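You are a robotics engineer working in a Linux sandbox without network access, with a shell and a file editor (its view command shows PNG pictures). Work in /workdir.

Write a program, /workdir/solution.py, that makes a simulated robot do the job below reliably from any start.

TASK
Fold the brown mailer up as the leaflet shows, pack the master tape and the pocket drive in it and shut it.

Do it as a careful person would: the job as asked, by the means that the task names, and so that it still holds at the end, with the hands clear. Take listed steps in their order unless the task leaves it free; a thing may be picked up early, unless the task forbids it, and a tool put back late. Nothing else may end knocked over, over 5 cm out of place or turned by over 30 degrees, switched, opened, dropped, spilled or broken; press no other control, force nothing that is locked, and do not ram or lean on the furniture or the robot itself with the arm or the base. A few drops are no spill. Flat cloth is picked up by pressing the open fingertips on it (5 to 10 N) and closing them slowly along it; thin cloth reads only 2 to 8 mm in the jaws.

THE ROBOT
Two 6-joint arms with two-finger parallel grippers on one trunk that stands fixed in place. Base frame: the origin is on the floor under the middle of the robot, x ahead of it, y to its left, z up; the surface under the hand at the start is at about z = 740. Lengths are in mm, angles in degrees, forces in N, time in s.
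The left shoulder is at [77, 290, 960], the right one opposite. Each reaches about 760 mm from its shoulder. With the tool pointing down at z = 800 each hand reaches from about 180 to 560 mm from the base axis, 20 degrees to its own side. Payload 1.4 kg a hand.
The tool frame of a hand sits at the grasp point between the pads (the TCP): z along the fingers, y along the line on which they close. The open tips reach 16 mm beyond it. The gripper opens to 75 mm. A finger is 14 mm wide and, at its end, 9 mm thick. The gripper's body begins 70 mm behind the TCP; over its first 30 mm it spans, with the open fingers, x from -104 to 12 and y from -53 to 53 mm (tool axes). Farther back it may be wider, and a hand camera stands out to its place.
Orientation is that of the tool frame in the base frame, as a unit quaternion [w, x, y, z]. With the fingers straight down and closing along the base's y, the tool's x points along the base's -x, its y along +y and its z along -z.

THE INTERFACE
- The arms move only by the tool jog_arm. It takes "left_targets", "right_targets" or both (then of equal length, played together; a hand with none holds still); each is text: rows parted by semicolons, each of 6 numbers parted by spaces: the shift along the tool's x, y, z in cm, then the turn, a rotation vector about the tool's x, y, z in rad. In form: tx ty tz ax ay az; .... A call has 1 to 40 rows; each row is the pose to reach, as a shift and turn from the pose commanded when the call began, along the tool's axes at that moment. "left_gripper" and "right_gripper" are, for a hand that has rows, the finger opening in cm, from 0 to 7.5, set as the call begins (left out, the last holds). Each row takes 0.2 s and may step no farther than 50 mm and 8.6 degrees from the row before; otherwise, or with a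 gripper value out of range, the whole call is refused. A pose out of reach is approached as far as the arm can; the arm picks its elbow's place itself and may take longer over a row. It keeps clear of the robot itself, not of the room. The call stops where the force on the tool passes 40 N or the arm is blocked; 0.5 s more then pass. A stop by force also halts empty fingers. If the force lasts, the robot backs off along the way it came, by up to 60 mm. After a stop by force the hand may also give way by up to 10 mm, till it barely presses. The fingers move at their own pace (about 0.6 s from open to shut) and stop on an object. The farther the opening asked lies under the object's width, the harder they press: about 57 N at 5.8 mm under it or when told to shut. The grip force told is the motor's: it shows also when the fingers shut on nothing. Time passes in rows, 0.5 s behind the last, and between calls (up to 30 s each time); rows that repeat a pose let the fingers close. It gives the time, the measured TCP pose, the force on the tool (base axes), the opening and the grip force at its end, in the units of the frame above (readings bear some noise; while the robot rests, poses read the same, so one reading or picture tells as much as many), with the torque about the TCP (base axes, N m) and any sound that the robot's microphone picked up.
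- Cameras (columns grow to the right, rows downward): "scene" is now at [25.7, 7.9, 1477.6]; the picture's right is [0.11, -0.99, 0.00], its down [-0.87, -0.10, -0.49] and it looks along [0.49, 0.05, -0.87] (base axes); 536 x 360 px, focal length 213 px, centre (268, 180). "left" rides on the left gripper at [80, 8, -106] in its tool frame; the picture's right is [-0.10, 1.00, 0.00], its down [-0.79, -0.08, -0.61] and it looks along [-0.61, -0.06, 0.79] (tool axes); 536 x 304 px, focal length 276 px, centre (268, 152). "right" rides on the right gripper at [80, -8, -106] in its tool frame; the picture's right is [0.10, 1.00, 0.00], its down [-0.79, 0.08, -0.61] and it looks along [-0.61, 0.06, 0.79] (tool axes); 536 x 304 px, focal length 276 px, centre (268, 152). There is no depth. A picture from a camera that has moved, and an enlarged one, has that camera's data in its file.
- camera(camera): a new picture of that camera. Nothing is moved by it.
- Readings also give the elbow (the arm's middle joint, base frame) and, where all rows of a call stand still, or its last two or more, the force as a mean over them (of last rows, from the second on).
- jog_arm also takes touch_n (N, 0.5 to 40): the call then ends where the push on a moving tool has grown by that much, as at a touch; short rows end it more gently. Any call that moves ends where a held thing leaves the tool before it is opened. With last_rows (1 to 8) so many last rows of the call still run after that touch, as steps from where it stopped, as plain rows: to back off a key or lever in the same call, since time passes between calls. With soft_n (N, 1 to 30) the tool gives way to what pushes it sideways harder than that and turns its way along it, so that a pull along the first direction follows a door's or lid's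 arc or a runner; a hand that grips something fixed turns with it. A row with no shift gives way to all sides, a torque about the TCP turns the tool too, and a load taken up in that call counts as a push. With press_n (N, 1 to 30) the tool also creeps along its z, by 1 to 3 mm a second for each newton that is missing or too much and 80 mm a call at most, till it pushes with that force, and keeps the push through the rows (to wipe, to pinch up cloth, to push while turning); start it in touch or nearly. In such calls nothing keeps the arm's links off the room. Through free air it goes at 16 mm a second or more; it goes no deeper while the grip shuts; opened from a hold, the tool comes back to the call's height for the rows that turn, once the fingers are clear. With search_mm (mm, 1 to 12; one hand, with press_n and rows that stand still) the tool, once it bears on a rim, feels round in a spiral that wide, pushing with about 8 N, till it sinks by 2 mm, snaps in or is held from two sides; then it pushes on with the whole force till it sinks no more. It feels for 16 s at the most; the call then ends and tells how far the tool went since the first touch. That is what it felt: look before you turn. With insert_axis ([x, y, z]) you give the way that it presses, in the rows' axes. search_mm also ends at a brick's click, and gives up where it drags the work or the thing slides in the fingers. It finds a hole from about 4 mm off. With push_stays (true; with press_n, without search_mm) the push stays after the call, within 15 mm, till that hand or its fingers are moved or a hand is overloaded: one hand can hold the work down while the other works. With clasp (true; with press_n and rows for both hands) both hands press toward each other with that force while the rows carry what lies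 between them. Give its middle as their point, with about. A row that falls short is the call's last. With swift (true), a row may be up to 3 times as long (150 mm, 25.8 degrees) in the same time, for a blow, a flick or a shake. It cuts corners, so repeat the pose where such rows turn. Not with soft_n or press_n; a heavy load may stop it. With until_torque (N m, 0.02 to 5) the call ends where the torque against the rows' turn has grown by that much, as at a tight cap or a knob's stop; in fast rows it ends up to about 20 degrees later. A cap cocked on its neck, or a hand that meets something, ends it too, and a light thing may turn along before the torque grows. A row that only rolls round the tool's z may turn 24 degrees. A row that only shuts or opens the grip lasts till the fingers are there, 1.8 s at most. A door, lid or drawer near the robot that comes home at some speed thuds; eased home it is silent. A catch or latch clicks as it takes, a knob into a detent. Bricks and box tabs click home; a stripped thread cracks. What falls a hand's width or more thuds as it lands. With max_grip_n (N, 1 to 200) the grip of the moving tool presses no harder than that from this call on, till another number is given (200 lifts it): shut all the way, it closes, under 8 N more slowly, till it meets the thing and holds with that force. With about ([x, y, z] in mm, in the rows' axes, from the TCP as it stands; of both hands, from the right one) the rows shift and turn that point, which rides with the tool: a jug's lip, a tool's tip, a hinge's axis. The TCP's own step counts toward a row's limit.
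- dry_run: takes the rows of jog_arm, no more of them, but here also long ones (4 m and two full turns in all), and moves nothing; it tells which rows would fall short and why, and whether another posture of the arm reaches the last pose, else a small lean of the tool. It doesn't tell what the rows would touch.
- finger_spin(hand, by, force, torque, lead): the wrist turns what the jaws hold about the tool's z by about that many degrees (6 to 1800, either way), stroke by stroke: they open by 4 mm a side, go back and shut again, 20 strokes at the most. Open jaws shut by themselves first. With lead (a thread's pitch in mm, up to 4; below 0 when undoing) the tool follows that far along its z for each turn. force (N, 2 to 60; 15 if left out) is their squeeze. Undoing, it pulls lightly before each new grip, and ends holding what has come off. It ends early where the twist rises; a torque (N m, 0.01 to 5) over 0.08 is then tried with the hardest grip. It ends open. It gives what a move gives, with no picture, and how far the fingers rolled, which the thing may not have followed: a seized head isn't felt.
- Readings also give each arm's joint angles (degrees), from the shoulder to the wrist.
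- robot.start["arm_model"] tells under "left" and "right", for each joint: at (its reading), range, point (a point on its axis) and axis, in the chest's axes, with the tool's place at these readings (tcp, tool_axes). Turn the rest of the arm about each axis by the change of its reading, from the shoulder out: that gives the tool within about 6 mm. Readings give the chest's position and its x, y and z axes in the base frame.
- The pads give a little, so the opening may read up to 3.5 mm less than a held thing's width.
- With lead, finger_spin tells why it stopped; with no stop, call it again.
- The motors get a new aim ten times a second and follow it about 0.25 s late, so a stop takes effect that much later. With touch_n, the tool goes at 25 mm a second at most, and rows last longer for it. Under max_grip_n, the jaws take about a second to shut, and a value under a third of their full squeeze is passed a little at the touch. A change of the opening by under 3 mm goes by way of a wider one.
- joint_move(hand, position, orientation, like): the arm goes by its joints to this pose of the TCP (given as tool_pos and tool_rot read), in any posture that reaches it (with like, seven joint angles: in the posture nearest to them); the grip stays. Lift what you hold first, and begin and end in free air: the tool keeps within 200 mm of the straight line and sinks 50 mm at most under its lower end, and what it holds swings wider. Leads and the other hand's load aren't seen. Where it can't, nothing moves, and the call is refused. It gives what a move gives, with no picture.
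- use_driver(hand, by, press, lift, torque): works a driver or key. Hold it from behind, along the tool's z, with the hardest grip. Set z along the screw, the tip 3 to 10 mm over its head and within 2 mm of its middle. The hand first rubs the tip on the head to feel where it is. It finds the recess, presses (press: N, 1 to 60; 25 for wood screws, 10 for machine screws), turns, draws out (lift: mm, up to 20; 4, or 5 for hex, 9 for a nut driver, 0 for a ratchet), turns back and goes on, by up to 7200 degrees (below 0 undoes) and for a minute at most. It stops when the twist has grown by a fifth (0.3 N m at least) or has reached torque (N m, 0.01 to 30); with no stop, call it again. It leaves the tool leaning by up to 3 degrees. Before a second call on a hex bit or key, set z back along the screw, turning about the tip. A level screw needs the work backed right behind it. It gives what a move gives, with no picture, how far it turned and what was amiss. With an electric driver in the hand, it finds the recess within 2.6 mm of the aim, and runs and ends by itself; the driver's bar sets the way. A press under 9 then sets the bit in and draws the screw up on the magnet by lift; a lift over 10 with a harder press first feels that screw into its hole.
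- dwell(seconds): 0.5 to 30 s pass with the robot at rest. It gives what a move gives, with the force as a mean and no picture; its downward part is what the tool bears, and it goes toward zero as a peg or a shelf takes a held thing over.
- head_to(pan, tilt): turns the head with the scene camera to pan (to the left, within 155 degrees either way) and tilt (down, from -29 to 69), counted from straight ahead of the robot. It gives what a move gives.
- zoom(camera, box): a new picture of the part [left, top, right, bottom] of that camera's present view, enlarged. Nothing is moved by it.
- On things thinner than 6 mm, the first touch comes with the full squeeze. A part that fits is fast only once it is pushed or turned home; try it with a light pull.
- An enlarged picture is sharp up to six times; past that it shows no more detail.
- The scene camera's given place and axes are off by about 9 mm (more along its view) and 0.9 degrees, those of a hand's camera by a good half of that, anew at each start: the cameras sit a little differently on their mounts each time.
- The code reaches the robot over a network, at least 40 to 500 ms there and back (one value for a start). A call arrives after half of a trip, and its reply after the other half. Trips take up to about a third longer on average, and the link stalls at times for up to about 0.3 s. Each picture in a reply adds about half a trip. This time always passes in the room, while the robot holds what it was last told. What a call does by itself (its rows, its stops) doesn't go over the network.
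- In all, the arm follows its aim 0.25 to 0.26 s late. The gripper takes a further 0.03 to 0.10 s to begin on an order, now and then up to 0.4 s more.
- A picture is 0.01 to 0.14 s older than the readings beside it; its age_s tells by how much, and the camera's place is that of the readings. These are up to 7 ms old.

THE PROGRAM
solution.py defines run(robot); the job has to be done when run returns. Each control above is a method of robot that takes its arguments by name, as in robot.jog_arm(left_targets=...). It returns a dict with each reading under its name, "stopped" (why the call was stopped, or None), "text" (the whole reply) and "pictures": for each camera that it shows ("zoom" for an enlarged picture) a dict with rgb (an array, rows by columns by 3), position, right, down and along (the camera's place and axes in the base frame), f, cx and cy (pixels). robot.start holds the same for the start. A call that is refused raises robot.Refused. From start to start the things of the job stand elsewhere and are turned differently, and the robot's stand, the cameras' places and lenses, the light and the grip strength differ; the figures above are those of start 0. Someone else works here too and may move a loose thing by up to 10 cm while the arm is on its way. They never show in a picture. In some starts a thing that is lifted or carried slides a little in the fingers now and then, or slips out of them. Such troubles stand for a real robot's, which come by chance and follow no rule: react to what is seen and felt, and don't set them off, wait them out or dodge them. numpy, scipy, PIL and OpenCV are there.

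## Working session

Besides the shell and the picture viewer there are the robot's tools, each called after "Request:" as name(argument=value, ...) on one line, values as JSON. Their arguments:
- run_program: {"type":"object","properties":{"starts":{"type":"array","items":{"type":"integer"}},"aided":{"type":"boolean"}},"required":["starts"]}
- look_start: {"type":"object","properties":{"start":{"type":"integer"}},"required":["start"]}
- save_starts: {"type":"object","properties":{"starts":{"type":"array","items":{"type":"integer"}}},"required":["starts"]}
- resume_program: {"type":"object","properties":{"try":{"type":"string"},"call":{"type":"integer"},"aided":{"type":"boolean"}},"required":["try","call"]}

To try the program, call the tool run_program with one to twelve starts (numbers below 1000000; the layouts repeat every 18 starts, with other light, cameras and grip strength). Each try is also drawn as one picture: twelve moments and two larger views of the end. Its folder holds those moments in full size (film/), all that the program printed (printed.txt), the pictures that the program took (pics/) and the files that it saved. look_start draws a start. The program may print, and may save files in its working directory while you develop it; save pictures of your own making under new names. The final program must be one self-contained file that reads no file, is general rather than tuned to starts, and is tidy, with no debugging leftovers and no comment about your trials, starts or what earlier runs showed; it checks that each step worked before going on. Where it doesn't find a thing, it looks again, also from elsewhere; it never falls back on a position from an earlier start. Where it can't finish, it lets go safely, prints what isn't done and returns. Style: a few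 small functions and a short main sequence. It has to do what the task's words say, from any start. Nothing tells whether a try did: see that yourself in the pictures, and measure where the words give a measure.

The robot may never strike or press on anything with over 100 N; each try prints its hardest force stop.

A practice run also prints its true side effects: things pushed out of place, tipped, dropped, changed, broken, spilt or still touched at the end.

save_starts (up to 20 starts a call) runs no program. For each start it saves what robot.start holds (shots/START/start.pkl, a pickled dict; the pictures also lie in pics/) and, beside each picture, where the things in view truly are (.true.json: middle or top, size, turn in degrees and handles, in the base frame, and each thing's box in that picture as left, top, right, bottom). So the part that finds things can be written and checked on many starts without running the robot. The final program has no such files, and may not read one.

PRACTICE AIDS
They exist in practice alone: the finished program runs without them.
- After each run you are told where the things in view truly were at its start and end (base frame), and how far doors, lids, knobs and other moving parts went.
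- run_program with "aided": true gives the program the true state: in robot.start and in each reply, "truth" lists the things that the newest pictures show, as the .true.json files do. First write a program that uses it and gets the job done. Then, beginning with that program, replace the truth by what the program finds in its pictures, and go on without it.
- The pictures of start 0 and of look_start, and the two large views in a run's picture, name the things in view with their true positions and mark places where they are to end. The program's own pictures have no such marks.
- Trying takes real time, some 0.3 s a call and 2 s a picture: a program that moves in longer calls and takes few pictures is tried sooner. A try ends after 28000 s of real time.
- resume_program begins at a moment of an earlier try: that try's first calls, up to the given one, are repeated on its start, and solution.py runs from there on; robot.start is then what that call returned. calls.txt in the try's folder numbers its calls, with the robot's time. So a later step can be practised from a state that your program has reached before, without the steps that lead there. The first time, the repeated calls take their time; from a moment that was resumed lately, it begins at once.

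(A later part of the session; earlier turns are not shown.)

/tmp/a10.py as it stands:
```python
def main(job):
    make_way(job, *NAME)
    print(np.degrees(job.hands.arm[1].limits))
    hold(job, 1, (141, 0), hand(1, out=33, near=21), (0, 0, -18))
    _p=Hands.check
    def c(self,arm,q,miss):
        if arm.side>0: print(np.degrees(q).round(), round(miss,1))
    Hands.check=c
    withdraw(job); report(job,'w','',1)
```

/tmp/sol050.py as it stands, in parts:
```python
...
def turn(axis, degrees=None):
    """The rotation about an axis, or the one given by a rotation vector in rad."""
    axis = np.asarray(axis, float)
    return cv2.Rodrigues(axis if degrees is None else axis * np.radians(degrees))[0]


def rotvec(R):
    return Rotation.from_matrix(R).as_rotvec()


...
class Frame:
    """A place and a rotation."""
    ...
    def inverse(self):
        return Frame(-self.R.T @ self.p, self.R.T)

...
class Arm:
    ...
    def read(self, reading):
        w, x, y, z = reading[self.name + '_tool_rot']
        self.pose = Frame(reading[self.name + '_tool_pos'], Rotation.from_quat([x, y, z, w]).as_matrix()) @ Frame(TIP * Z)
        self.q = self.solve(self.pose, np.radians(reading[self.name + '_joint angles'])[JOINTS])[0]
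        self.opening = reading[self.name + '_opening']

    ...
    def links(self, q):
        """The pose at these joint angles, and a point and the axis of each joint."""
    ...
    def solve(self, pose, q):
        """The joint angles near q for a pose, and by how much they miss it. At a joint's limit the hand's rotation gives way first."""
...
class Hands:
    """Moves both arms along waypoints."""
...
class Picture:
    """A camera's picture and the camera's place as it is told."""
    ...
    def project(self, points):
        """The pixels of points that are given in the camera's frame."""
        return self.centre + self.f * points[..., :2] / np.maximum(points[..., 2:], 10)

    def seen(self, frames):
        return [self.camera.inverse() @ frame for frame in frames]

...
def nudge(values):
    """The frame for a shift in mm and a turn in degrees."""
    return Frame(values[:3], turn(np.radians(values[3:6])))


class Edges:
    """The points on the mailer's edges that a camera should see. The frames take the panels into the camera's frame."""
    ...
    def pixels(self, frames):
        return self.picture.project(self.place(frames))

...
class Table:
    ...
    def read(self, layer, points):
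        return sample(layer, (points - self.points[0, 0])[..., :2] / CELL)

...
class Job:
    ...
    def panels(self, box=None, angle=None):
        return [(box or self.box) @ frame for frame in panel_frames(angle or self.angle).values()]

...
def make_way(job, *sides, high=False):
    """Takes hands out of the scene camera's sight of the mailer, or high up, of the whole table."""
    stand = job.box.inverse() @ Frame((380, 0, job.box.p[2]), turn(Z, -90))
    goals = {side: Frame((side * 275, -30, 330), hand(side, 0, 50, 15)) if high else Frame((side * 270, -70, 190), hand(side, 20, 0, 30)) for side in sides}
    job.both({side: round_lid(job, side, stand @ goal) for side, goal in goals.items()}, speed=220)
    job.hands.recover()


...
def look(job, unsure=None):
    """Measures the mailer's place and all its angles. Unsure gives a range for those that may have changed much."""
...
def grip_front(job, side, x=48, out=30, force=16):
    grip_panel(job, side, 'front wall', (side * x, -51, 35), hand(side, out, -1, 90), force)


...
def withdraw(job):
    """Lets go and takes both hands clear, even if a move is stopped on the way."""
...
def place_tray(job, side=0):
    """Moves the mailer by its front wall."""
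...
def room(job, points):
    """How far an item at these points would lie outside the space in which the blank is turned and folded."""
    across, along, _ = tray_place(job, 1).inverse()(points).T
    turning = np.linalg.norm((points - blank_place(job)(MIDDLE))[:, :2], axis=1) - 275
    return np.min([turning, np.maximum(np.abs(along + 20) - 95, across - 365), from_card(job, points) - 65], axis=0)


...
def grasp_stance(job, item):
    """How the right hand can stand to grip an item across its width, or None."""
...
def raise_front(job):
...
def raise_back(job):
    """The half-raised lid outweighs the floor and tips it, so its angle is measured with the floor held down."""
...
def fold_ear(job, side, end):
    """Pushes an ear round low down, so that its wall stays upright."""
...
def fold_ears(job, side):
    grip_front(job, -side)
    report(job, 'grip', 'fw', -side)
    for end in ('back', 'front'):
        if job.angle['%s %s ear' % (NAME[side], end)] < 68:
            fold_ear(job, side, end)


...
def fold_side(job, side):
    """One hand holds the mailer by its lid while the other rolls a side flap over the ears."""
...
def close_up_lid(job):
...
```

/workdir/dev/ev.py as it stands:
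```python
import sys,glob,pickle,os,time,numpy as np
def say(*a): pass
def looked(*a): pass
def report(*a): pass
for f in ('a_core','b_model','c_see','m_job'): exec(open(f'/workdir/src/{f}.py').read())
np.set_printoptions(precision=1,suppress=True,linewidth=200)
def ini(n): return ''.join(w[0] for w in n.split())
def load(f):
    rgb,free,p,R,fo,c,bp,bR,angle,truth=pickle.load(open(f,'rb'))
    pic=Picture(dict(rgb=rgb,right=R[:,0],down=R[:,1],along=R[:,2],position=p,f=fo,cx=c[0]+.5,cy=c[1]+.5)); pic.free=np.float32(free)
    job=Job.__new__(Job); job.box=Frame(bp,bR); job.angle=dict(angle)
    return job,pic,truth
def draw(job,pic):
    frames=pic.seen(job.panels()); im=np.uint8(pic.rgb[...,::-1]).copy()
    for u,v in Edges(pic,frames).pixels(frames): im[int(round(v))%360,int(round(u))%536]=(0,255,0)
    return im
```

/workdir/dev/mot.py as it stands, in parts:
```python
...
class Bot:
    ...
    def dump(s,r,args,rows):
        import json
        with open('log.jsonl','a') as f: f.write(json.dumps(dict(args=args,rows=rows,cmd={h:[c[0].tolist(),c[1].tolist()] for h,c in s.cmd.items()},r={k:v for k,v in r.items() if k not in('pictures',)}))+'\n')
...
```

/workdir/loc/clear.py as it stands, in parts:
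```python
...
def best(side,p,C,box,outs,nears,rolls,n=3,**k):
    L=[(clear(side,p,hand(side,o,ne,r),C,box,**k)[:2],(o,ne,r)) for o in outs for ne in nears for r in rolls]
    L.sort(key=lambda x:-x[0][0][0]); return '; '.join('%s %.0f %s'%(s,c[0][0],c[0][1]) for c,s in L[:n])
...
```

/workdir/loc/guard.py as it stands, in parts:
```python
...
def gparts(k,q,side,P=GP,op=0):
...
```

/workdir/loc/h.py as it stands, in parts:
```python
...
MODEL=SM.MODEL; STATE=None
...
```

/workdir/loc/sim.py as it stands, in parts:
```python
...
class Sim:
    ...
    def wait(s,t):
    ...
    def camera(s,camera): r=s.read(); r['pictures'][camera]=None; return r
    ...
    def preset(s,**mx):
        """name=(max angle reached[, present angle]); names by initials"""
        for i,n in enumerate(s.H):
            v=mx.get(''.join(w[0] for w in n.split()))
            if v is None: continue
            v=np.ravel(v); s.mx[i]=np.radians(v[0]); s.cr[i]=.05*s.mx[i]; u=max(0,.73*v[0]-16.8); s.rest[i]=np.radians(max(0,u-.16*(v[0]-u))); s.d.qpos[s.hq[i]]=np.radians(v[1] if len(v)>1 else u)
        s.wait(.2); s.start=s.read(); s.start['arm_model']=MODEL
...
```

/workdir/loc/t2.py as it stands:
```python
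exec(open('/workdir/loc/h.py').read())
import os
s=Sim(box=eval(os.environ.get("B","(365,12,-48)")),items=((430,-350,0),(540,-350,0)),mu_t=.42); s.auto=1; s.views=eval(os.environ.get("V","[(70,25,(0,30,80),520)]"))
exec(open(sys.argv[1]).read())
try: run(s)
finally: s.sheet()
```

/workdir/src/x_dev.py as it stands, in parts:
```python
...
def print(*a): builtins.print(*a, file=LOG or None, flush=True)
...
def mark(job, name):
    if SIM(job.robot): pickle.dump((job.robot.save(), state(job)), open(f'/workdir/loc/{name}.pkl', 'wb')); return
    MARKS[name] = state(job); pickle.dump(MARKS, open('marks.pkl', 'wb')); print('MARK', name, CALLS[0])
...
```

```bash
cd /workdir && cat > /tmp/e1.py <<'E'
exec(open('/workdir/dev/ev.py').read())
import json
d=json.load(open('/workdir/runs/052_start3/pics/083_left.json')); d['rgb']=cv2.imread('/workdir/runs/052_start3/pics/083_left.png')[...,::-1]
pic=Picture(d); job=Job.__new__(Job); job.box=Frame((388.6,16.4,740),turn(Z,26.4)); job.angle=dict.fromkeys(list(PANELS)[1:],0.)
cv2.fillConvexPoly(pic.free,np.int32([[265,115],[150,300],[380,300]]),0)
frames=pic.seen(job.panels()); best=None
for dy in (-20,-10,0,10):
  for rx in (-6,-3,0,3,6):
    v=vec(0,dy,0,rx,0,0)
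    v,e=fit(pic,lambda v:[nudge(v)@f for f in frames],v,vec(25,25,25,7,7,7),(20,14,10,6,3,2))
    k=(e.weight>.25).mean()
    if best is None or k>best[0]: best=(k,v)
print(best); told=pic.camera; pic.camera=pic.camera@nudge(best[1]).inverse()
print(told.p,pic.camera.p,np.degrees(rotvec(pic.camera.R@told.R.T)))
tip=vec(545.4,69.4,767.4); print(pic.camera(told.inverse()(tip))-tip)
fr=pic.seen(job.panels()); im=np.uint8(pic.rgb[...,::-1]).copy()
for u,v in Edges(pic,fr).pixels(fr): im[int(v)%304,int(u)%536]=(0,255,0)
cv2.imwrite('/workdir/pics/s.png',im)
E
python3 /tmp/e1.py
```

```text
(np.float64(0.4423963133640553), array([-12.5,   4.8,  -7.4,  -2.2,   6.8,   5.2]))
[571.9 196.4 830.7] [581.4 188.2 822. ] [ 4.3  6.6 -4.1]
[ -6.9  -0.8 -13.9]
```

View /workdir/pics/s.png

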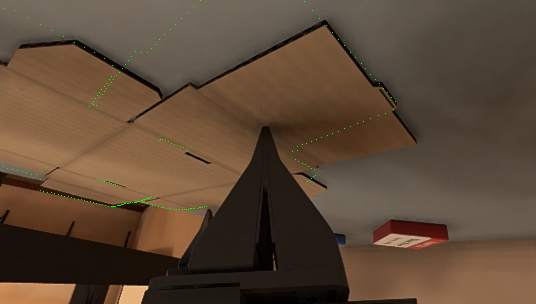

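```bash
cd /workdir && python3 - <<'E'
s=open('/tmp/e1.py').read()
a=s.index('for dy in'); b=s.index('print(best)')
s=s[:a]+"""P=np.array([(209.5,45.5,0),(209.5,-45.5,3),(76.2,0,3),(144.3,53,0),(102,109,0),(80,110.4,0),(-76.2,0,3)]);U=np.array([(326,21),(417,142),(198,160),(191,84),(76,41),(20,46),(117,183)])
from scipy.optimize import least_squares
r=least_squares(lambda v:(pic.project(nudge(v)(pic.camera.inverse()(job.box(P))))-U).ravel(),np.zeros(6),loss='soft_l1'); print(r.fun,r.x)
v,e=fit(pic,lambda v:[nudge(v)@f for f in frames],r.x,vec(25,25,25,7,7,7)*3,(6,3,2)); best=((e.weight>.25).mean(),v)
"""+s[b:]
exec(s)
E
```

```text
[ -0.   -0.   -2.4   5.    1.3  -1.6   3.3  -4.2 -43.3  -0.7   0.2  13.2   0.6   1. ] [ 9.8 16.   7.5 -3.2  4.1  9.3]
(np.float64(0.9142857142857143), array([11.3, 20. ,  5.6, -1.6,  3.5,  7.9]))
[571.9 196.4 830.7] [562.8 212.8 816.3] [3.8 7.9 0. ]
[-18.2  20.7 -18.3]
```

```bash
cd /workdir && sed -n '/MARK back/,/MARK ears/p' runs/050_start3/log.txt | sed -E 's/ +/ /g; s/\[ /[/g; s/box \[([0-9]+ -?[0-9]+) [0-9]+\]/[\1]/; s/([0-9])\.[0-9]?([] ])/\1\2/g; s/ F \[[^]]*\] op [-0-9.]+//g' | cut -c1-130; sed -n 25,36p loc/sim.py | cut -c1-260; cat loc/guard.py | head -30 | cut -c1-220
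```

```text
MARK back 137
carried #143 t=408 [393 26] -91/0 L [-27 -50 37]
look #149 fit 0.96 box [387 26 740] -90 err [-5 0 ] 0 tilt 0 fw=85(86?) bw=76(75?) lfe=-7(-8) llw=26(26)
grip #154 t=426 [391 25] -92/0 fw=91 L [-47 -55 34]
STOPPED stopped in row 12 (right hand): the arm was blocked; the commanded pose is now the measured one
 TEXT#155 the right forearm leant on something, up to 11 N
FAILED a move was stopped #155 t=429 [393 20] -93/1 R [169 68 80] L [-43 -52 37]
 TEXT#159 the right forearm leant on something, up to 6 N
 TEXT#160 the right forearm leant on something, up to 7 N
look #163 fit 0.96 box [386 24 740] -91 err [-5 0] 0 tilt 0 fw=85(86?) bw=74(74?) lfe=-7(-8) llw=26(26)
grip #168 t=450 [391 23] -94/0 fw=91 L [-48 -54 33]
ear #171 t=462 [392 24] -93/0 rbe=145 fw=91 bw=67 R [62 41 24] L [-49 -53 33]
rest #172 t=464 [392 24] -93/0 rbe=82 fw=91 bw=67 R [120 18 93] L [-49 -53 33]
ear #175 t=478 [393 25] -92/0 rfe=170 fw=91 bw=67 R [52 -30 17] L [-49 -53 33]
rest #176 t=480 [393 25] -92/0 rfe=98 fw=91 bw=67 R [122 -16 81 ] L [-49 -53 33]
look #182 fit 0.91 box [387 24 740] -91 err [-5 0] 1 tilt 0 fw=85(86?) bw=67(67?) rfe=98(98) rbe=82(82?) lfe=-7(-8) llw=26(26)
grip #187 t=499 [393 26] -91/0 fw=90 R [47 -51 35]
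 TEXT#188 the left forearm leant on something, up to 13 N
ear #190 t=511 [394 25] -92/0 lbe=148 fw=91 bw=65 L [-62 40 24] R [47 -51 35]
rest #191 t=513 [394 25] -92/0 lbe=85 fw=91 bw=65 L [-121 19 95] R [47 -51 35]
ear #194 t=526 [395 24] -93/0 lfe=169 fw=91 bw=65 L [-54 -28 16] R [47 -50 35]
rest #195 t=529 [395 24] -93/0 lfe=97 fw=91 bw=65 L [-122 -15 83] R [47 -50 35]
look #201 fit 0.91 box [389 24 740] -91 err [-6 0] 1 tilt 0 fw=86(86?) bw=65(65?) rfe=98(98) rbe=82(82?) lfe=98(97) lbe=89(85) llw
MARK ears 201
def boxv(x0,x1,y0,y1,z0,z1): return np.array([(x,y,z) for x in(x0,x1) for y in(y0,y1) for z in(z0,z1)],float)
def cylv(a,b,r,n=10):
    a=np.array(a,float);b=np.array(b,float);d=(b-a)/np.linalg.norm(b-a);u=np.cross(d,[.3,.5,.8]);u/=np.linalg.norm(u);v=np.cross(d,u)
    return np.array([e+r*(np.cos(t)*u+np.sin(t)*v) for e in(a,b) for t in np.arange(n)*2*np.pi/n])
def finger(s,tt=8.):
    lay=lambda z,x0,x1,t,y0=0,c=0:[(x0,s*y0,z),(x1,s*y0,z),(x0+c,s*t,z),(x1-c*.3,s*t,z)]
    return [np.array(lay(16,-7,7,tt)+lay(-4,-24,7,9.5,0,4)),np.array(lay(-4,-24,6.5,9.5,.3,4)+lay(-42,-66,8,18,2,6)+lay(-62,-70,9,22,3,6)),np.array(lay(-42,-66,-40,18,2)+lay(-54,-100,-40,18,3)+lay(-70,-100,9,22,3))]
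def handv(side):
    return [np.r_[boxv(-104,12,-22,22,-100,-70),boxv(-80,-8,-53,53,-100,-74)],cylv((-44,0,-100),(-44,0,-195),30),boxv(70,100,8*side-13,8*side+13,-130,-102),boxv(0,75,8*side-5,8*side+5,-125,-115)]
from guard import gdist,DIRS
class Refused(Exception): pass
class Sim:
"""Model of the robot's self-collision guard (commanded poses)."""
import numpy as np
_n=1500; _i=np.arange(_n)+.5; _z=1-2*_i/_n; _a=np.pi*(1+5**.5)*_i
DIRS=np.c_[np.sqrt(1-_z*_z)*np.cos(_a),np.sqrt(1-_z*_z)*np.sin(_a),_z].astype('f')
GP={'px': 33.0, 'py': 55.0, 'pz': 87.0, 'cx': 63.0, 'cy': 27.0, 'mr': 26.0, 'j5r': 39.0, 'j5l': 49.0, 'j4r': 23.0, 'j4l': 42.0, 'j4a': 74.0, 'j4b': 63.0, 'br': 37.0, 'fo': -7.0, 'fr': 36.0, 'cam': 14.0, 'cz': 90.0, 'm': 
def gparts(k,q,side,P=GP,op=0):
    from sim import boxv,cylv,rot
    R=np.eye(3);t=np.zeros(3);L=[]
    for pt,ax,a in zip(k.pt,k.ax,q-k.at):
        r=rot(ax,a); t=t+R@(pt-r@pt); R=R@r; L.append((R,t))
    W=lambda i,V:np.array(V)@L[i][0].T+L[i][1]; T=lambda V:W(5,np.array(V,float)@k.R0.T+k.tcp); o=op/2
    return {'carr':T(boxv(-44-P['cx'],-44+P['cx'],-P['cy']-o,P['cy']+o,-95,-P['cz'])),'plate':T(boxv(-44-P['px'],-44+P['px'],-P['py'],P['py'],-100,-P['pz'])),
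     'motor':T(cylv((-44,0,-100),(-44,0,-195),P['mr'])),'cam':T(boxv(85-P['cam'],85+P['cam'],8*side-P['cam'],8*side+P['cam'],-116-P['cam'],-116+P['cam'])),'stalk':T(boxv(0,75,8*side-5,8*side+5,-125,-115)),
     'fore':W(2,cylv(k.pt[2]+np.cross(k.ax[2],(k.pt[3]-k.pt[2])/252)*P['fo'],k.pt[3],P['fr'])),'j4':W(3,cylv(k.pt[3]-k.ax[3]*P['j4a'],k.pt[3]+k.ax[3]*P['j4b'],P['j4r'])),
     'j5':W(3,np.r_[cylv(k.pt[4],k.pt[4]-k.ax[4]*P['j5l']*np.sign(k.ax[4]@(k.pt[5]-k.pt[4])),P['j5r']),cylv(k.pt[3]-k.ax[3]*P['j4l'],k.pt[3]+k.ax[3]*P['j4l'],P['br'])])}
def gdist(kin,ql,qr,P=GP,ops=(0,0)):
    A=gparts(kin['left'],ql,1,P,ops[0]);B=gparts(kin['right'],qr,-1,P,ops[1])
    a=np.array([(v.astype('f')@DIRS.T).min(0) for v in A.values()]);b=np.array([(v.astype('f')@DIRS.T).max(0) for v in B.values()])
    D=(a[:,None]-b[None]).max(2); i,j=np.unravel_index(D.argmin(),D.shape)
    from sim import boxv
    best=(float(D[i,j])-P['m'],list(A)[i]+'/'+list(B)[j]); D2=np.r_[DIRS,np.eye(3),-np.eye(3)].astype('f'); bd=(boxv(-100,159,-320,320,794,878)@D2.T).max(0)
    for h,S in(('L',A),('R',B)):
        for n,v in S.items(): best=min(best,(float(((v.astype('f')@D2.T).min(0)-bd).max()),h+n+'/body'))
    return best
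```

```bash
cd /workdir && ls loc/*.pkl; cat loc/a9.py loc/a10.py loc/a11.py loc/mk_ears.py | head -70
```

```text
loc/back.pkl
loc/back1.pkl
loc/body.pkl
loc/ears.pkl
loc/earsleft.pkl
loc/earsright.pkl
loc/front.pkl
loc/held.pkl
loc/one.pkl
loc/packed.pkl
loc/square.pkl
loc/tmp.pkl
loc/tray.pkl
loc/tuck.pkl
loc/two.pkl
loc/wings.pkl
def main(job):
    make_way(job, *NAME)
    attempt(job, 'raise the front wall', raise_front, lambda: job.angle['front wall'] > 74, {'front wall': (0, 100)}, 7)
    attempt(job, 'raise the back wall', raise_back, lambda: job.angle['back wall'] > 62, {'back wall': (0, 100), 'left lid wing': (0, 50)})
    place_tray(job)
def main(job):
    job.robot.preset(row=45,rwt=25,riw=20,low=45,lwt=25,liw=20,fw=(146,86),llw=int(os.environ.get('W',8))); job.angle.update({n: TRUTH[n]['now'] for n in job.angle if n in TRUTH}); look(job)
    for side in NAME:
        parts = side_parts(side)
        attempt(job, 'fold the %s wall' % NAME[side], lambda job: fold_side(job, side), lambda: sum(job.angle[part] for part in parts) > 245,
                {'back wall': (56, 100), **dict.fromkeys(parts[:2], (2, 90))}, 1)
_latch = latch
def latch(job, side):
    _latch(job, side); job.hands.clicks_save = job.hands.clicks
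    rock(job, side, 20, 15); report(job, 'after', '', side)
exec(open('/workdir/loc/a10.py').read())
def run(s):
    s.preset(fw=(140,75),bw=(134,69),rfe=160,lfe=160,rbe=130,lbe=130,llw=55); s.wait(1)
    job=fresh(s); make_way(job,1,-1); look(job); mark(job,'ears'); s.snap()
```

```bash
cd /workdir && cat > loc/a21.py <<'E'
# records the planned joint angles of a phase: P=walls|ears|sides|pack|lid
REC = []
_chk = Hands.check
def _rec(self, arm, q, miss):
    fr = sys._getframe(); names = []
    while fr: names.append(fr.f_code.co_name); fr = fr.f_back
    names = [n for n in names if n not in ('_rec', 'plan', 'move', 'go', 'both', '<dictcomp>', '<lambda>', '<listcomp>', 'attempt', 'main', 'run', '<module>')]
    REC.append(('/'.join(names[::-1][-2:]), arm.name, q.copy())); _chk(self, arm, q, miss)
Hands.check = _rec
_main = None
def main(job):
    P = os.environ['P']
    try:
        if P == 'walls':
            make_way(job, *NAME, high=True); make_way(job, *NAME)
            raise_front(job); withdraw(job); look(job); raise_front(job); withdraw(job); look(job); raise_back(job); withdraw(job); look(job); place_tray(job)
            for side in NAME: fold_ears(job, side); withdraw(job); look(job)
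        else:
            if P == 'sides': job.robot.preset(row=45,rwt=25,riw=20,low=45,lwt=25,liw=20,fw=(146,86),llw=8)
            job.angle.update({n: TRUTH[n]['now'] for n in job.angle if n in TRUTH}); look(job)
            if P == 'sides':
                for side in NAME: fold_side(job, side); withdraw(job); look(job)
            else: close_up_lid(job)
    finally: pickle.dump(REC, open('/tmp/rec_%s.pkl' % P, 'wb'))
E
(P=walls FRONT=120 B="(378,10,-47)" python3 loc/t2.py loc/a21.py > /tmp/o1.txt 2>&1 &
(P=sides M=ears python3 loc/t2.py loc/a21.py > /tmp/o2.txt 2>&1; P=lid M=packed python3 loc/t2.py loc/a21.py > /tmp/o3.txt 2>&1); wait); for i in 1 2 3; do tail -2 /tmp/o$i.txt | cut -c1-200; done; ls -la /tmp/rec_*; grep -h 'ear ' /tmp/o1.txt | cut -c1-100
```

```text
look      #119 fit 1.00 box [396.2  20.1 740. ] -90.1 err [0. 0.] 0.0 tilt 0 fw=84(84) bw=70(70) rfe=88(88) rbe=73(73) lfe=88(88) lbe=74(74)
DONE
look      #52 fit 1.00 box [379.8  19.8 740. ] -89.8 err [0. 0.] 0.0 tilt 0 fw=84(84) bw=85(85) rfe=90(90) rbe=90(90) row=90(90) rwt=90(89.9) riw=90(90) lfe=90(90) lbe=90(90) low=90(90) lwt=90(89.9) l
DONE
look      #157 fit 1.00 box [383.4  14.  740. ] -89.8 err [0. 0.] 0.0 tilt 0 fw=89(89) bw=91(91) l=92(92) tf=88(88) rfe=90(90) rbe=90(90) rlw=90(90) row=90(90) rwt=90(90.0) riw=90(90) lfe=90(90) lbe=9
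DONE
-rw-r--r-- 1 agent agent 44327 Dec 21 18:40 /tmp/rec_lid.pkl
-rw-r--r-- 1 agent agent 22019 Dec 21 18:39 /tmp/rec_sides.pkl
-rw-r--r-- 1 agent agent 78242 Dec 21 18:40 /tmp/rec_walls.pkl
ear       #89 t=162 box [391  24 742] -89/0 rbe=127 fw=91 bw=67 R [63.5 40.9 25.4] F [-4.5  1.5 -2. 
ear       #93 t=174 box [392  27 742] -90/0 rfe=148 fw=90 bw=71 R [ 63.1 -25.4  14.5] F [-5.3 -1.  -
ear       #108 t=200 box [394  23 742] -92/0 lbe=128 fw=91 bw=70 L [-66.8  41.3  22.9] F [ 5.2  1.5 
ear       #112 t=212 box [394  21 742] -90/0 lfe=147 fw=90 bw=72 L [-61.6 -27.7  13.9] F [ 4.6 -0.9 
```

```bash
cd /workdir && cat > dev/room.py <<'E'
import pickle,glob,numpy as np,sys
sys.path.insert(0,'/workdir/loc')
ROOM={}
for d in sorted(glob.glob('/workdir/runs/04[89]_start*')+glob.glob('/workdir/runs/050_start*')):
    s=int(d.split('start')[1]); L=None
    for f in sorted(glob.glob(d+'/*[0-9].pkl'),key=lambda f:f[-7:-4])[:3]:
        L=L or pickle.load(open(f,'rb'))[-1].get('mailer leaflet')
    if not L or not glob.glob(d+'/table.pkl'): continue
    t=pickle.load(open(d+'/table.pkl','rb')); a=np.radians(L['yaw']); r=np.array([np.cos(a),np.sin(a)]); r=-r if r[1]>0 else r; b=np.array([-r[1],r[0]])
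    P=t['points'][t['edge']>5][:,:2]
    ROOM[s]=dict(c=np.array(L['centre'][:2]),r=r,b=b,right=np.percentile(P@r,99.9),back=np.percentile(P@b,99.9),front=np.percentile(P@b,.1),table=d+'/table.pkl')
if __name__=='__main__':
    for s,R in sorted(ROOM.items()): print(s,R['c'],'rot %.0f'%np.degrees(np.arctan2(R['b'][1],R['b'][0])),'right %.0f back %.0f front %.0f foot %.0f leaflet along r %.0f'%(R['right'],R['back'],R['front'],R['c']@R['b']-96,R['c']@R['r']))
E
python3 dev/room.py; cat > /tmp/e2.py <<'E'
exec(open('/workdir/dev/room.py').read().split("if __name__")[0])
from sim import Sim
from guard import gparts
s=Sim(); kin=s.kin
REC=sum((pickle.load(open('/tmp/rec_%s.pkl'%p,'rb')) for p in('walls','sides','lid')),[])
out={}
for tag,h,q in REC:
    P=np.concatenate([v for k,v in gparts(kin[h],q,1 if h=='left' else -1).items()])
    for n in map(int,sys.argv[1:]):
        R=ROOM[n]; wall=(R['right']+45-P[:,:2]@R['r']).min()
        u,v,z=(P[:,:2]-R['c'])@R['r'],(P[:,:2]-R['c'])@R['b']+96,P[:,2]-740
        along=np.clip(v*.588+z*.809,0,328); leaf=np.sqrt(np.maximum(abs(u)-210,0)**2+(v-along*.588)**2+(z-along*.809)**2)*np.where((abs(u)<210)&(v*.809>z*.588)&(z<265),-1,1)
        o=out.setdefault((tag,h),{}); o[n]=np.minimum(o.get(n,(999,999)),(wall,leaf.min()))
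for k,o in out.items():
    if min(min(v) for v in o.values())<70: print('%-34s %-5s'%k,'  '.join('%d: %4.0f %4.0f'%(n,*v) for n,v in o.items()))
E
python3 /tmp/e2.py 3 15 14 1 16
```

```text
3 [460. 471.] rot 48 right 662 back 753 front 67 foot 562 leaflet along r 27
15 [584. 437.] rot 46 right 708 back 811 front 164 foot 624 leaflet along r 117Traceback (most recent call last):
  File "/tmp/e2.py", line 10, in <module>
    R=ROOM[n]; wall=(R['right']+45-P[:,:2]@R['r']).min()
      ~~~~^^^
KeyError: 14
```

```bash
cd /workdir && python3 - <<'E'
s=open('dev/room.py').read()
s=s.replace("""    if not L or not glob.glob(d+'/table.pkl'): continue
    t=pickle.load(open(d+'/table.pkl','rb')); a=""","""    if not glob.glob(d+'/table.pkl'): continue
    t=pickle.load(open(d+'/table.pkl','rb'))
    if not L:
        if s in (3,15): continue
        P=t['points'][t['edge']>5][:,:2]; xs=np.arange(320,600,5); ys=[P[P[:,0]==x,1].min() for x in xs]; k=np.polyfit(xs,ys,1)[0]
        foot=t['points'][t['taken']&(abs(t['points'][...,1])<60)&(t['points'][...,0]>560)][:,0]; foot=np.percentile(foot,1)
        L=dict(centre=[foot+96,0],yaw=-90+np.degrees(np.arctan(k)))
    a=""")
open('dev/room.py','w').write(s)
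E
python3 dev/room.py; python3 /tmp/e2.py 3 15 14 1 16
```

```text
0 [791.   0.] rot -3 right 458 back 1136 front 251 foot 694 leaflet along r -35
1 [666.   0.] rot 4 right 515 back 806 front 97 foot 568 leaflet along r 50
2 [796.   0.] rot -2 right 470 back 956 front 237 foot 700 leaflet along r -21
3 [460. 471.] rot 48 right 662 back 753 front 67 foot 562 leaflet along r 27
4 [711.   0.] rot 7 right 519 back 801 front 162 foot 610 leaflet along r 87
5 [781.   0.] rot -1 right 441 back 884 front 224 foot 685 leaflet along r -10
6 [721.   0.] rot 2 right 456 back 821 front 205 foot 624 leaflet along r 29
7 [776.   0.] rot 0 right 481 back 880 front 225 foot 680 leaflet along r 1
8 [716.   0.] rot 12 right 591 back 895 front 102 foot 603 leaflet along r 154
9 [801.   0.] rot -1 right 427 back 914 front 264 foot 705 leaflet along r -13
10 [801.   0.] rot 0 right 490 back 930 front 275 foot 705 leaflet along r 0
11 [816.   0.] rot 0 right 485 back 915 front 230 foot 720 leaflet along r 0
13 [741.   0.] rot 2 right 502 back 877 front 195 foot 645 leaflet along r 22
14 [756.   0.] rot -1 right 425 back 869 front 154 foot 660 leaflet along r -11
15 [584. 437.] rot 46 right 708 back 811 front 164 foot 624 leaflet along r 117
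16 [686.   0.] rot 6 right 526 back 807 front 107 foot 586 leaflet along r 73
17 [811.   0.] rot -2 right 435 back 941 front 253 foot 714 leaflet along r -31
raise_front/hold                   left  3:  282  155  15:  341  182  14:  448  109  1:  493   30  16:  489   44
withdraw/lift_off                  right 3:   56  350  15:  110  351  14:   90  106  1:  148   44  16:  149   64
withdraw/lift_off                  left  3:  280   51  15:  340   99  14:  420  111  1:  476   31  16:  476   45
withdraw/make_way                  left  3:  324   66  15:  386  114  14:  458  172  1:  514   87  16:  513   98
raise_back/hold                    right 3:  111  239  15:  167  275  14:  105  101  1:  173   40  16:  173   60
raise_back/break_crease            left  3:  365   69  15:  425  108  14:  541  130  1:  590   42  16:  587   53
raise_back/push_over               left  3:  436   57  15:  490  107  14:  436  207  1:  497  128  16:  499  139
fold_ears/fold_ear                 right 3:   38  379  15:   90  387  14:   94   78  1:  149   21  16:  149   42
fold_ears/fold_ear                 left  3:  399  -48  15:  465   -4  14:  553   89  1:  612   16  16:  612   22
fold_side/grip_panel               left  3:  380   69  15:  443  115  14:  580  177  1:  627   90  16:  622  100
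fold_tuck/grip_panel               left  3:  433   59  15:  495  107  14:  620  215  1:  669  115  16:  665  127
close_up_lid/fold_wing             right 3:   49  405  15:  101  406  14:   88  144  1:  147   77  16:  148  101
close_up_lid/fold_wing             left  3:  443    4  15:  505   51  14:  617  178  1:  668   99  16:  664  110
```

```bash
cd /workdir && cat > loc/a22.py <<'E'
def main(job):
    make_way(job, *NAME)
    raise_front(job); withdraw(job); look(job); raise_front(job); withdraw(job); look(job); raise_back(job); withdraw(job); look(job); place_tray(job); mark(job, 'back')
E
FRONT=120 B="(378,10,-47)" python3 loc/t2.py loc/a22.py | tail -2 | cut -c1-200
cat > loc/a23.py <<'E'
exec(open('/workdir/loc/a21.py').read().split('_main =')[0])
def shift_box(job, dx, dy):
    d = job.robot.d; a = job.robot.m.jnt_qposadr[job.robot.m.body('floor').jntadr[0]]; d.qpos[a] += dx / 1000; d.qpos[a + 1] += dy / 1000; job.robot.wait(.2); look(job)
def main(job):
    exec(os.environ.get('E', ''), globals()); shift_box(job, *eval(os.environ.get('D', '0,0')))
    try:
        for side in eval(os.environ.get('S', '1,-1')):
            if side < 0: job.robot.preset(llw=(50,26)); look(job)
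            grip_front(job, -side); fold_ear(job, side, 'back'); withdraw(job); look(job)
    finally: pickle.dump(REC, open(os.environ.get('O', '/tmp/rec_x.pkl'), 'wb'))
E
sed -i "s#^REC=.*#import os\nREC=sum((pickle.load(open('/tmp/rec_%s.pkl'%p,'rb')) for p in os.environ.get('R','walls sides lid').split()),[])#" /tmp/e2.py; cp /tmp/e2.py dev/e2.py
cat > /tmp/ear.sh <<'E'
ear() { echo "== $1 $2"; E="$1" D="${2:-0,0}" O=/tmp/rec_$3.pkl M=back python3 loc/t2.py loc/a23.py 2>&1 | grep -E '^(ear|rest|GAVE|Trace|.*Error)' | sed -E 's/ +/ /g; s/ (R|L) \[[^]]*\] F \[[^]]*\] op -?[0-9.]+//g; s/ NEAR$//' | cut -c1-230; R=$3 python3 dev/e2.py 3 15 1 | grep fold_ear; }
E
. /tmp/ear.sh; (ear "" "" a > /tmp/o1.txt & ear "EAR_STANCES['back']=([0,60,100],[(38,8,-25),(45,15,-30),(45,28,-30)])" "" b > /tmp/o2.txt; wait); cat /tmp/o1.txt /tmp/o2.txt
```

```text
look      #80 fit 1.00 box [386.9  21.3 740. ] -89.9 err [0. 0.] 0.0 tilt 0 fw=84(84) bw=71(71)
DONE
==  
ear #89 t=160 box [391 24 742] -88/0 rbe=127 fw=91 bw=68 NEAR L.f|fw R.body|table:11 R.f|rbe R.f|row
rest #90 t=162 box [390 24 742] -90/0 rbe=75 fw=90 bw=70 NEAR L.f|fw R.f|rbe
ear #107 t=190 box [393 21 742] -91/0 lbe=128 fw=91 bw=70 NEAR L.body|llw:12 L.body|table:11 L.f|fw L.f|lbe R.f|fw
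rest #108 t=192 box [392 22 742] -90/0 lbe=74 fw=91 bw=70 NEAR L.f|lbe R.f|fw
fold_ear                           right 3:   37  395  15:   90  386  1:  149   20
fold_ear                           left  3:  400  -46  15:  466   -1  1:  643   15
== EAR_STANCES['back']=([0,60,100],[(38,8,-25),(45,15,-30),(45,28,-30)]) 
ear #89 t=159 box [391 24 742] -88/0 rbe=127 fw=91 bw=69 NEAR L.f|fw R.body|rlw:13 R.f|rbe
rest #90 t=161 box [390 24 742] -90/0 rbe=74 fw=90 bw=70 NEAR L.f|fw R.f|rbe
ear #107 t=188 box [394 21 742] -91/0 lbe=127 fw=91 bw=72 NEAR L.body|llw:10 L.f|fw L.f|lbe R.f|fw
rest #108 t=190 box [393 22 742] -90/0 lbe=74 fw=91 bw=71 NEAR L.f|lbe R.f|fw
fold_ear                           left  3:  432    6  15:  495   52  1:  643   52
```

```bash
cd /workdir && . /tmp/ear.sh; (ear "EAR_STANCES['back']=([0,60,100],[(42,14,-25),(45,18,-30),(45,28,-30)])" "" a > /tmp/o1.txt & ear "EAR_STANCES['back']=([0,60,100],[(42,20,-30),(45,22,-30),(45,28,-30)])" "" b > /tmp/o2.txt; wait); cat /tmp/o1.txt /tmp/o2.txt
```

```text
== EAR_STANCES['back']=([0,60,100],[(42,14,-25),(45,18,-30),(45,28,-30)]) 
ear #89 t=159 box [391 24 742] -89/0 rbe=128 fw=91 bw=68 NEAR L.f|fw R.f|rbe R.f|row
rest #90 t=161 box [390 24 742] -90/0 rbe=74 fw=90 bw=70 NEAR L.f|fw R.f|rbe
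ear #107 t=188 box [392 21 742] -91/0 lbe=128 fw=91 bw=70 NEAR L.body|llw:10 L.f|fw L.f|lbe L.f|low R.f|fw
rest #108 t=190 box [392 22 742] -90/0 lbe=74 fw=91 bw=70 NEAR L.f|lbe R.f|fw
fold_ear                           left  3:  447    7  15:  510   53  1:  643   65
== EAR_STANCES['back']=([0,60,100],[(42,20,-30),(45,22,-30),(45,28,-30)]) 
ear #89 t=160 box [391 25 742] -88/0 rbe=127 fw=91 bw=69 NEAR L.f|fw R.f|rbe
rest #90 t=161 box [390 24 742] -90/0 rbe=74 fw=91 bw=71 NEAR L.f|fw R.f|rbe
ear #107 t=189 box [393 22 742] -91/0 lbe=127 fw=91 bw=70 NEAR L.body|llw:9 L.f|fw L.f|lbe L.f|low R.f|fw
rest #108 t=190 box [392 22 742] -90/0 lbe=74 fw=91 bw=70 NEAR L.f|lbe R.f|fw
fold_ear                           left  3:  461    9  15:  525   55  1:  644   80
```

```bash
cd /workdir && cat > /tmp/e3.py <<'E'
exec(open('/workdir/dev/room.py').read().split("if __name__")[0])
from sim import Sim
from guard import gparts
s=Sim(); kin=s.kin; R=ROOM[3]
for i,(tag,h,q) in enumerate(pickle.load(open('/tmp/rec_%s.pkl'%sys.argv[1],'rb'))):
    if h!='left': continue
    o={}
    for k,P in gparts(kin[h],q,1).items():
        u,v,z=(P[:,:2]-R['c'])@R['r'],(P[:,:2]-R['c'])@R['b']+96,P[:,2]-740
        along=np.clip(v*.588+z*.809,0,328); leaf=np.sqrt(np.maximum(abs(u)-210,0)**2+(v-along*.588)**2+(z-along*.809)**2)*np.where((abs(u)<210)&(v*.809>z*.588)&(z<265),-1,1)
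        o[k]=(leaf.min().round(),P[leaf.argmin()].round())
    k=min(o,key=lambda k:o[k][0])
    if o[k][0]<30: print(i,tag,k,o[k])
E
python3 /tmp/e3.py a;  python3 /tmp/e3.py lid
```

```text
112 fold_ear carr (np.float64(28.0), array([533., 318., 830.]))
113 fold_ear carr (np.float64(7.0), array([533., 318., 795.]))
114 fold_ear carr (np.float64(22.0), array([532., 294., 796.]))
249 close_up_lid/fold_wing cam (np.float64(26.0), array([470., 352., 803.]))
250 close_up_lid/fold_wing cam (np.float64(4.0), array([500., 353., 795.]))
251 close_up_lid/fold_wing cam (np.float64(13.0), array([501., 332., 789.]))
252 close_up_lid/fold_wing cam (np.float64(22.0), array([502., 310., 783.]))
253 close_up_lid/fold_wing cam (np.float64(26.0), array([495., 309., 784.]))
```

```bash
cd /workdir && cat > /tmp/e4.py <<'E'
exec(open('/workdir/dev/room.py').read().split("if __name__")[0])
from sim import Sim
from guard import gparts
s=Sim(); kin=s.kin
for n in (3,14):
  R=ROOM[n]; o={}
  for p in sys.argv[1:]:
    for i,(tag,h,q) in enumerate(pickle.load(open('/tmp/rec_%s.pkl'%p,'rb'))):
        if h!='right': continue
        for k,P in gparts(kin[h],q,-1).items():
            d=P[:,:2]@R['r']; o[p,tag]=max(o.get((p,tag),(0,)),(round(d.max()),i,k,tuple(P[d.argmax()].round().astype(int).tolist())))
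  for k,v in sorted(o.items(),key=lambda kv:-kv[1][0])[:7]: print(n,k,v)
E
python3 /tmp/e4.py a walls sides lid; python3 - <<'E'
import pickle,numpy as np
for f in ('048','049','050'):
    t=pickle.load(open(f'/workdir/runs/{f}_start3/table.pkl','rb')); P=t['points'][t['edge']>5][:,:2]; r=np.array([.743,-.669]); b=np.array([.669,.743])
    print([int((P@r)[abs(P@b-v)<5].max()) for v in range(100,740,80)])
E
```

```text
3 ('walls', 'fold_ears/fold_ear') (669, 532, 'j5', (623, -308, 859))
3 ('lid', 'close_up_lid/fold_wing') (657, 148, 'j5', (587, -330, 954))
3 ('walls', 'withdraw/lift_off') (651, 440, 'j5', (639, -263, 993))
3 ('walls', 'withdraw/make_way') (635, 443, 'j5', (605, -278, 1016))
3 ('a', 'fold_ear') (622, 29, 'j5', (554, -314, 892))
3 ('lid', 'withdraw/lift_off') (605, 188, 'j5', (526, -321, 947))
3 ('lid', 'withdraw/make_way') (600, 191, 'j5', (513, -327, 968))
14 ('lid', 'close_up_lid/fold_wing') (382, 134, 'cam', (245, -385, 1026))
14 ('a', 'withdraw/make_way') (381, 156, 'j4', (369, -387, 1184))
14 ('walls', 'make_way') (381, 26, 'j4', (369, -387, 1184))
14 ('walls', 'withdraw/make_way') (381, 746, 'j4', (369, -387, 1184))
14 ('sides', 'withdraw/make_way') (381, 203, 'j4', (369, -387, 1184))
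14 ('lid', 'withdraw/make_way') (381, 410, 'j4', (369, -387, 1184))
14 ('walls', 'withdraw/lift_off') (380, 488, 'cam', (239, -383, 1042))
[621, 650, 654, 658, 659, 663, 664, 661]
[632, 650, 654, 658, 659, 663, 660, 661]
[621, 646, 654, 658, 659, 659, 660, 661]
```

```bash
cd /workdir && cat > /tmp/e5.py <<'E'
exec(open('/workdir/loc/h.py').read())
from guard import gparts
s=Sim(); s.start.setdefault('arm_model',MODEL); job=Job(s); arm=job.hands.arm[1]; job.box=Frame((392,28,740),turn(Z,-90)); job.angle={}
for x,y,yaw in ((297,-357,127),(328,-357,123),(354,-361,119)):
    g=grasp_stance(job,Frame((x,y,740),turn(Z,yaw)))
    q,m=arm.solve(g[0]@Frame((0,0,6),g[1]),arm.q); print(g[0].yaw,np.degrees(q),g[1][:,2],{k:int(v[:,1].min()) for k,v in gparts(s.kin['right'],q,-1,op=75).items()},arm.links(q)[1][3:5])
E
python3 /tmp/e5.py 2>&1 | tail
```

```text
127.00000000000001 [-19.3  23.5 132.7  23.8  90.   33.7] [ 0.  0. -1.] {'carr': -481, 'plate': -451, 'motor': -418, 'cam': -313, 'stalk': -364, 'fore': -427, 'j4': -469, 'j5': -456} [[ 323.5 -392.1 1002.3]
 [ 360.8 -405.2  928.3]]
123.00000000000001 [-17.8  27.7 125.5  26.8  90.   39.2] [ 0.  0. -1.] {'carr': -481, 'plate': -451, 'motor': -419, 'cam': -309, 'stalk': -364, 'fore': -429, 'j4': -471, 'j5': -456} [[ 352.  -393.9 1002.3]
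 [ 389.6 -406.   928.3]]
119.0 [-17.5  31.3 119.   29.7  90.   43.5] [ 0.  0. -1.] {'carr': -485, 'plate': -455, 'motor': -424, 'cam': -309, 'stalk': -367, 'fore': -434, 'j4': -476, 'j5': -461} [[ 375.3 -399.5 1002.3]
 [ 413.  -411.4  928.3]]
```

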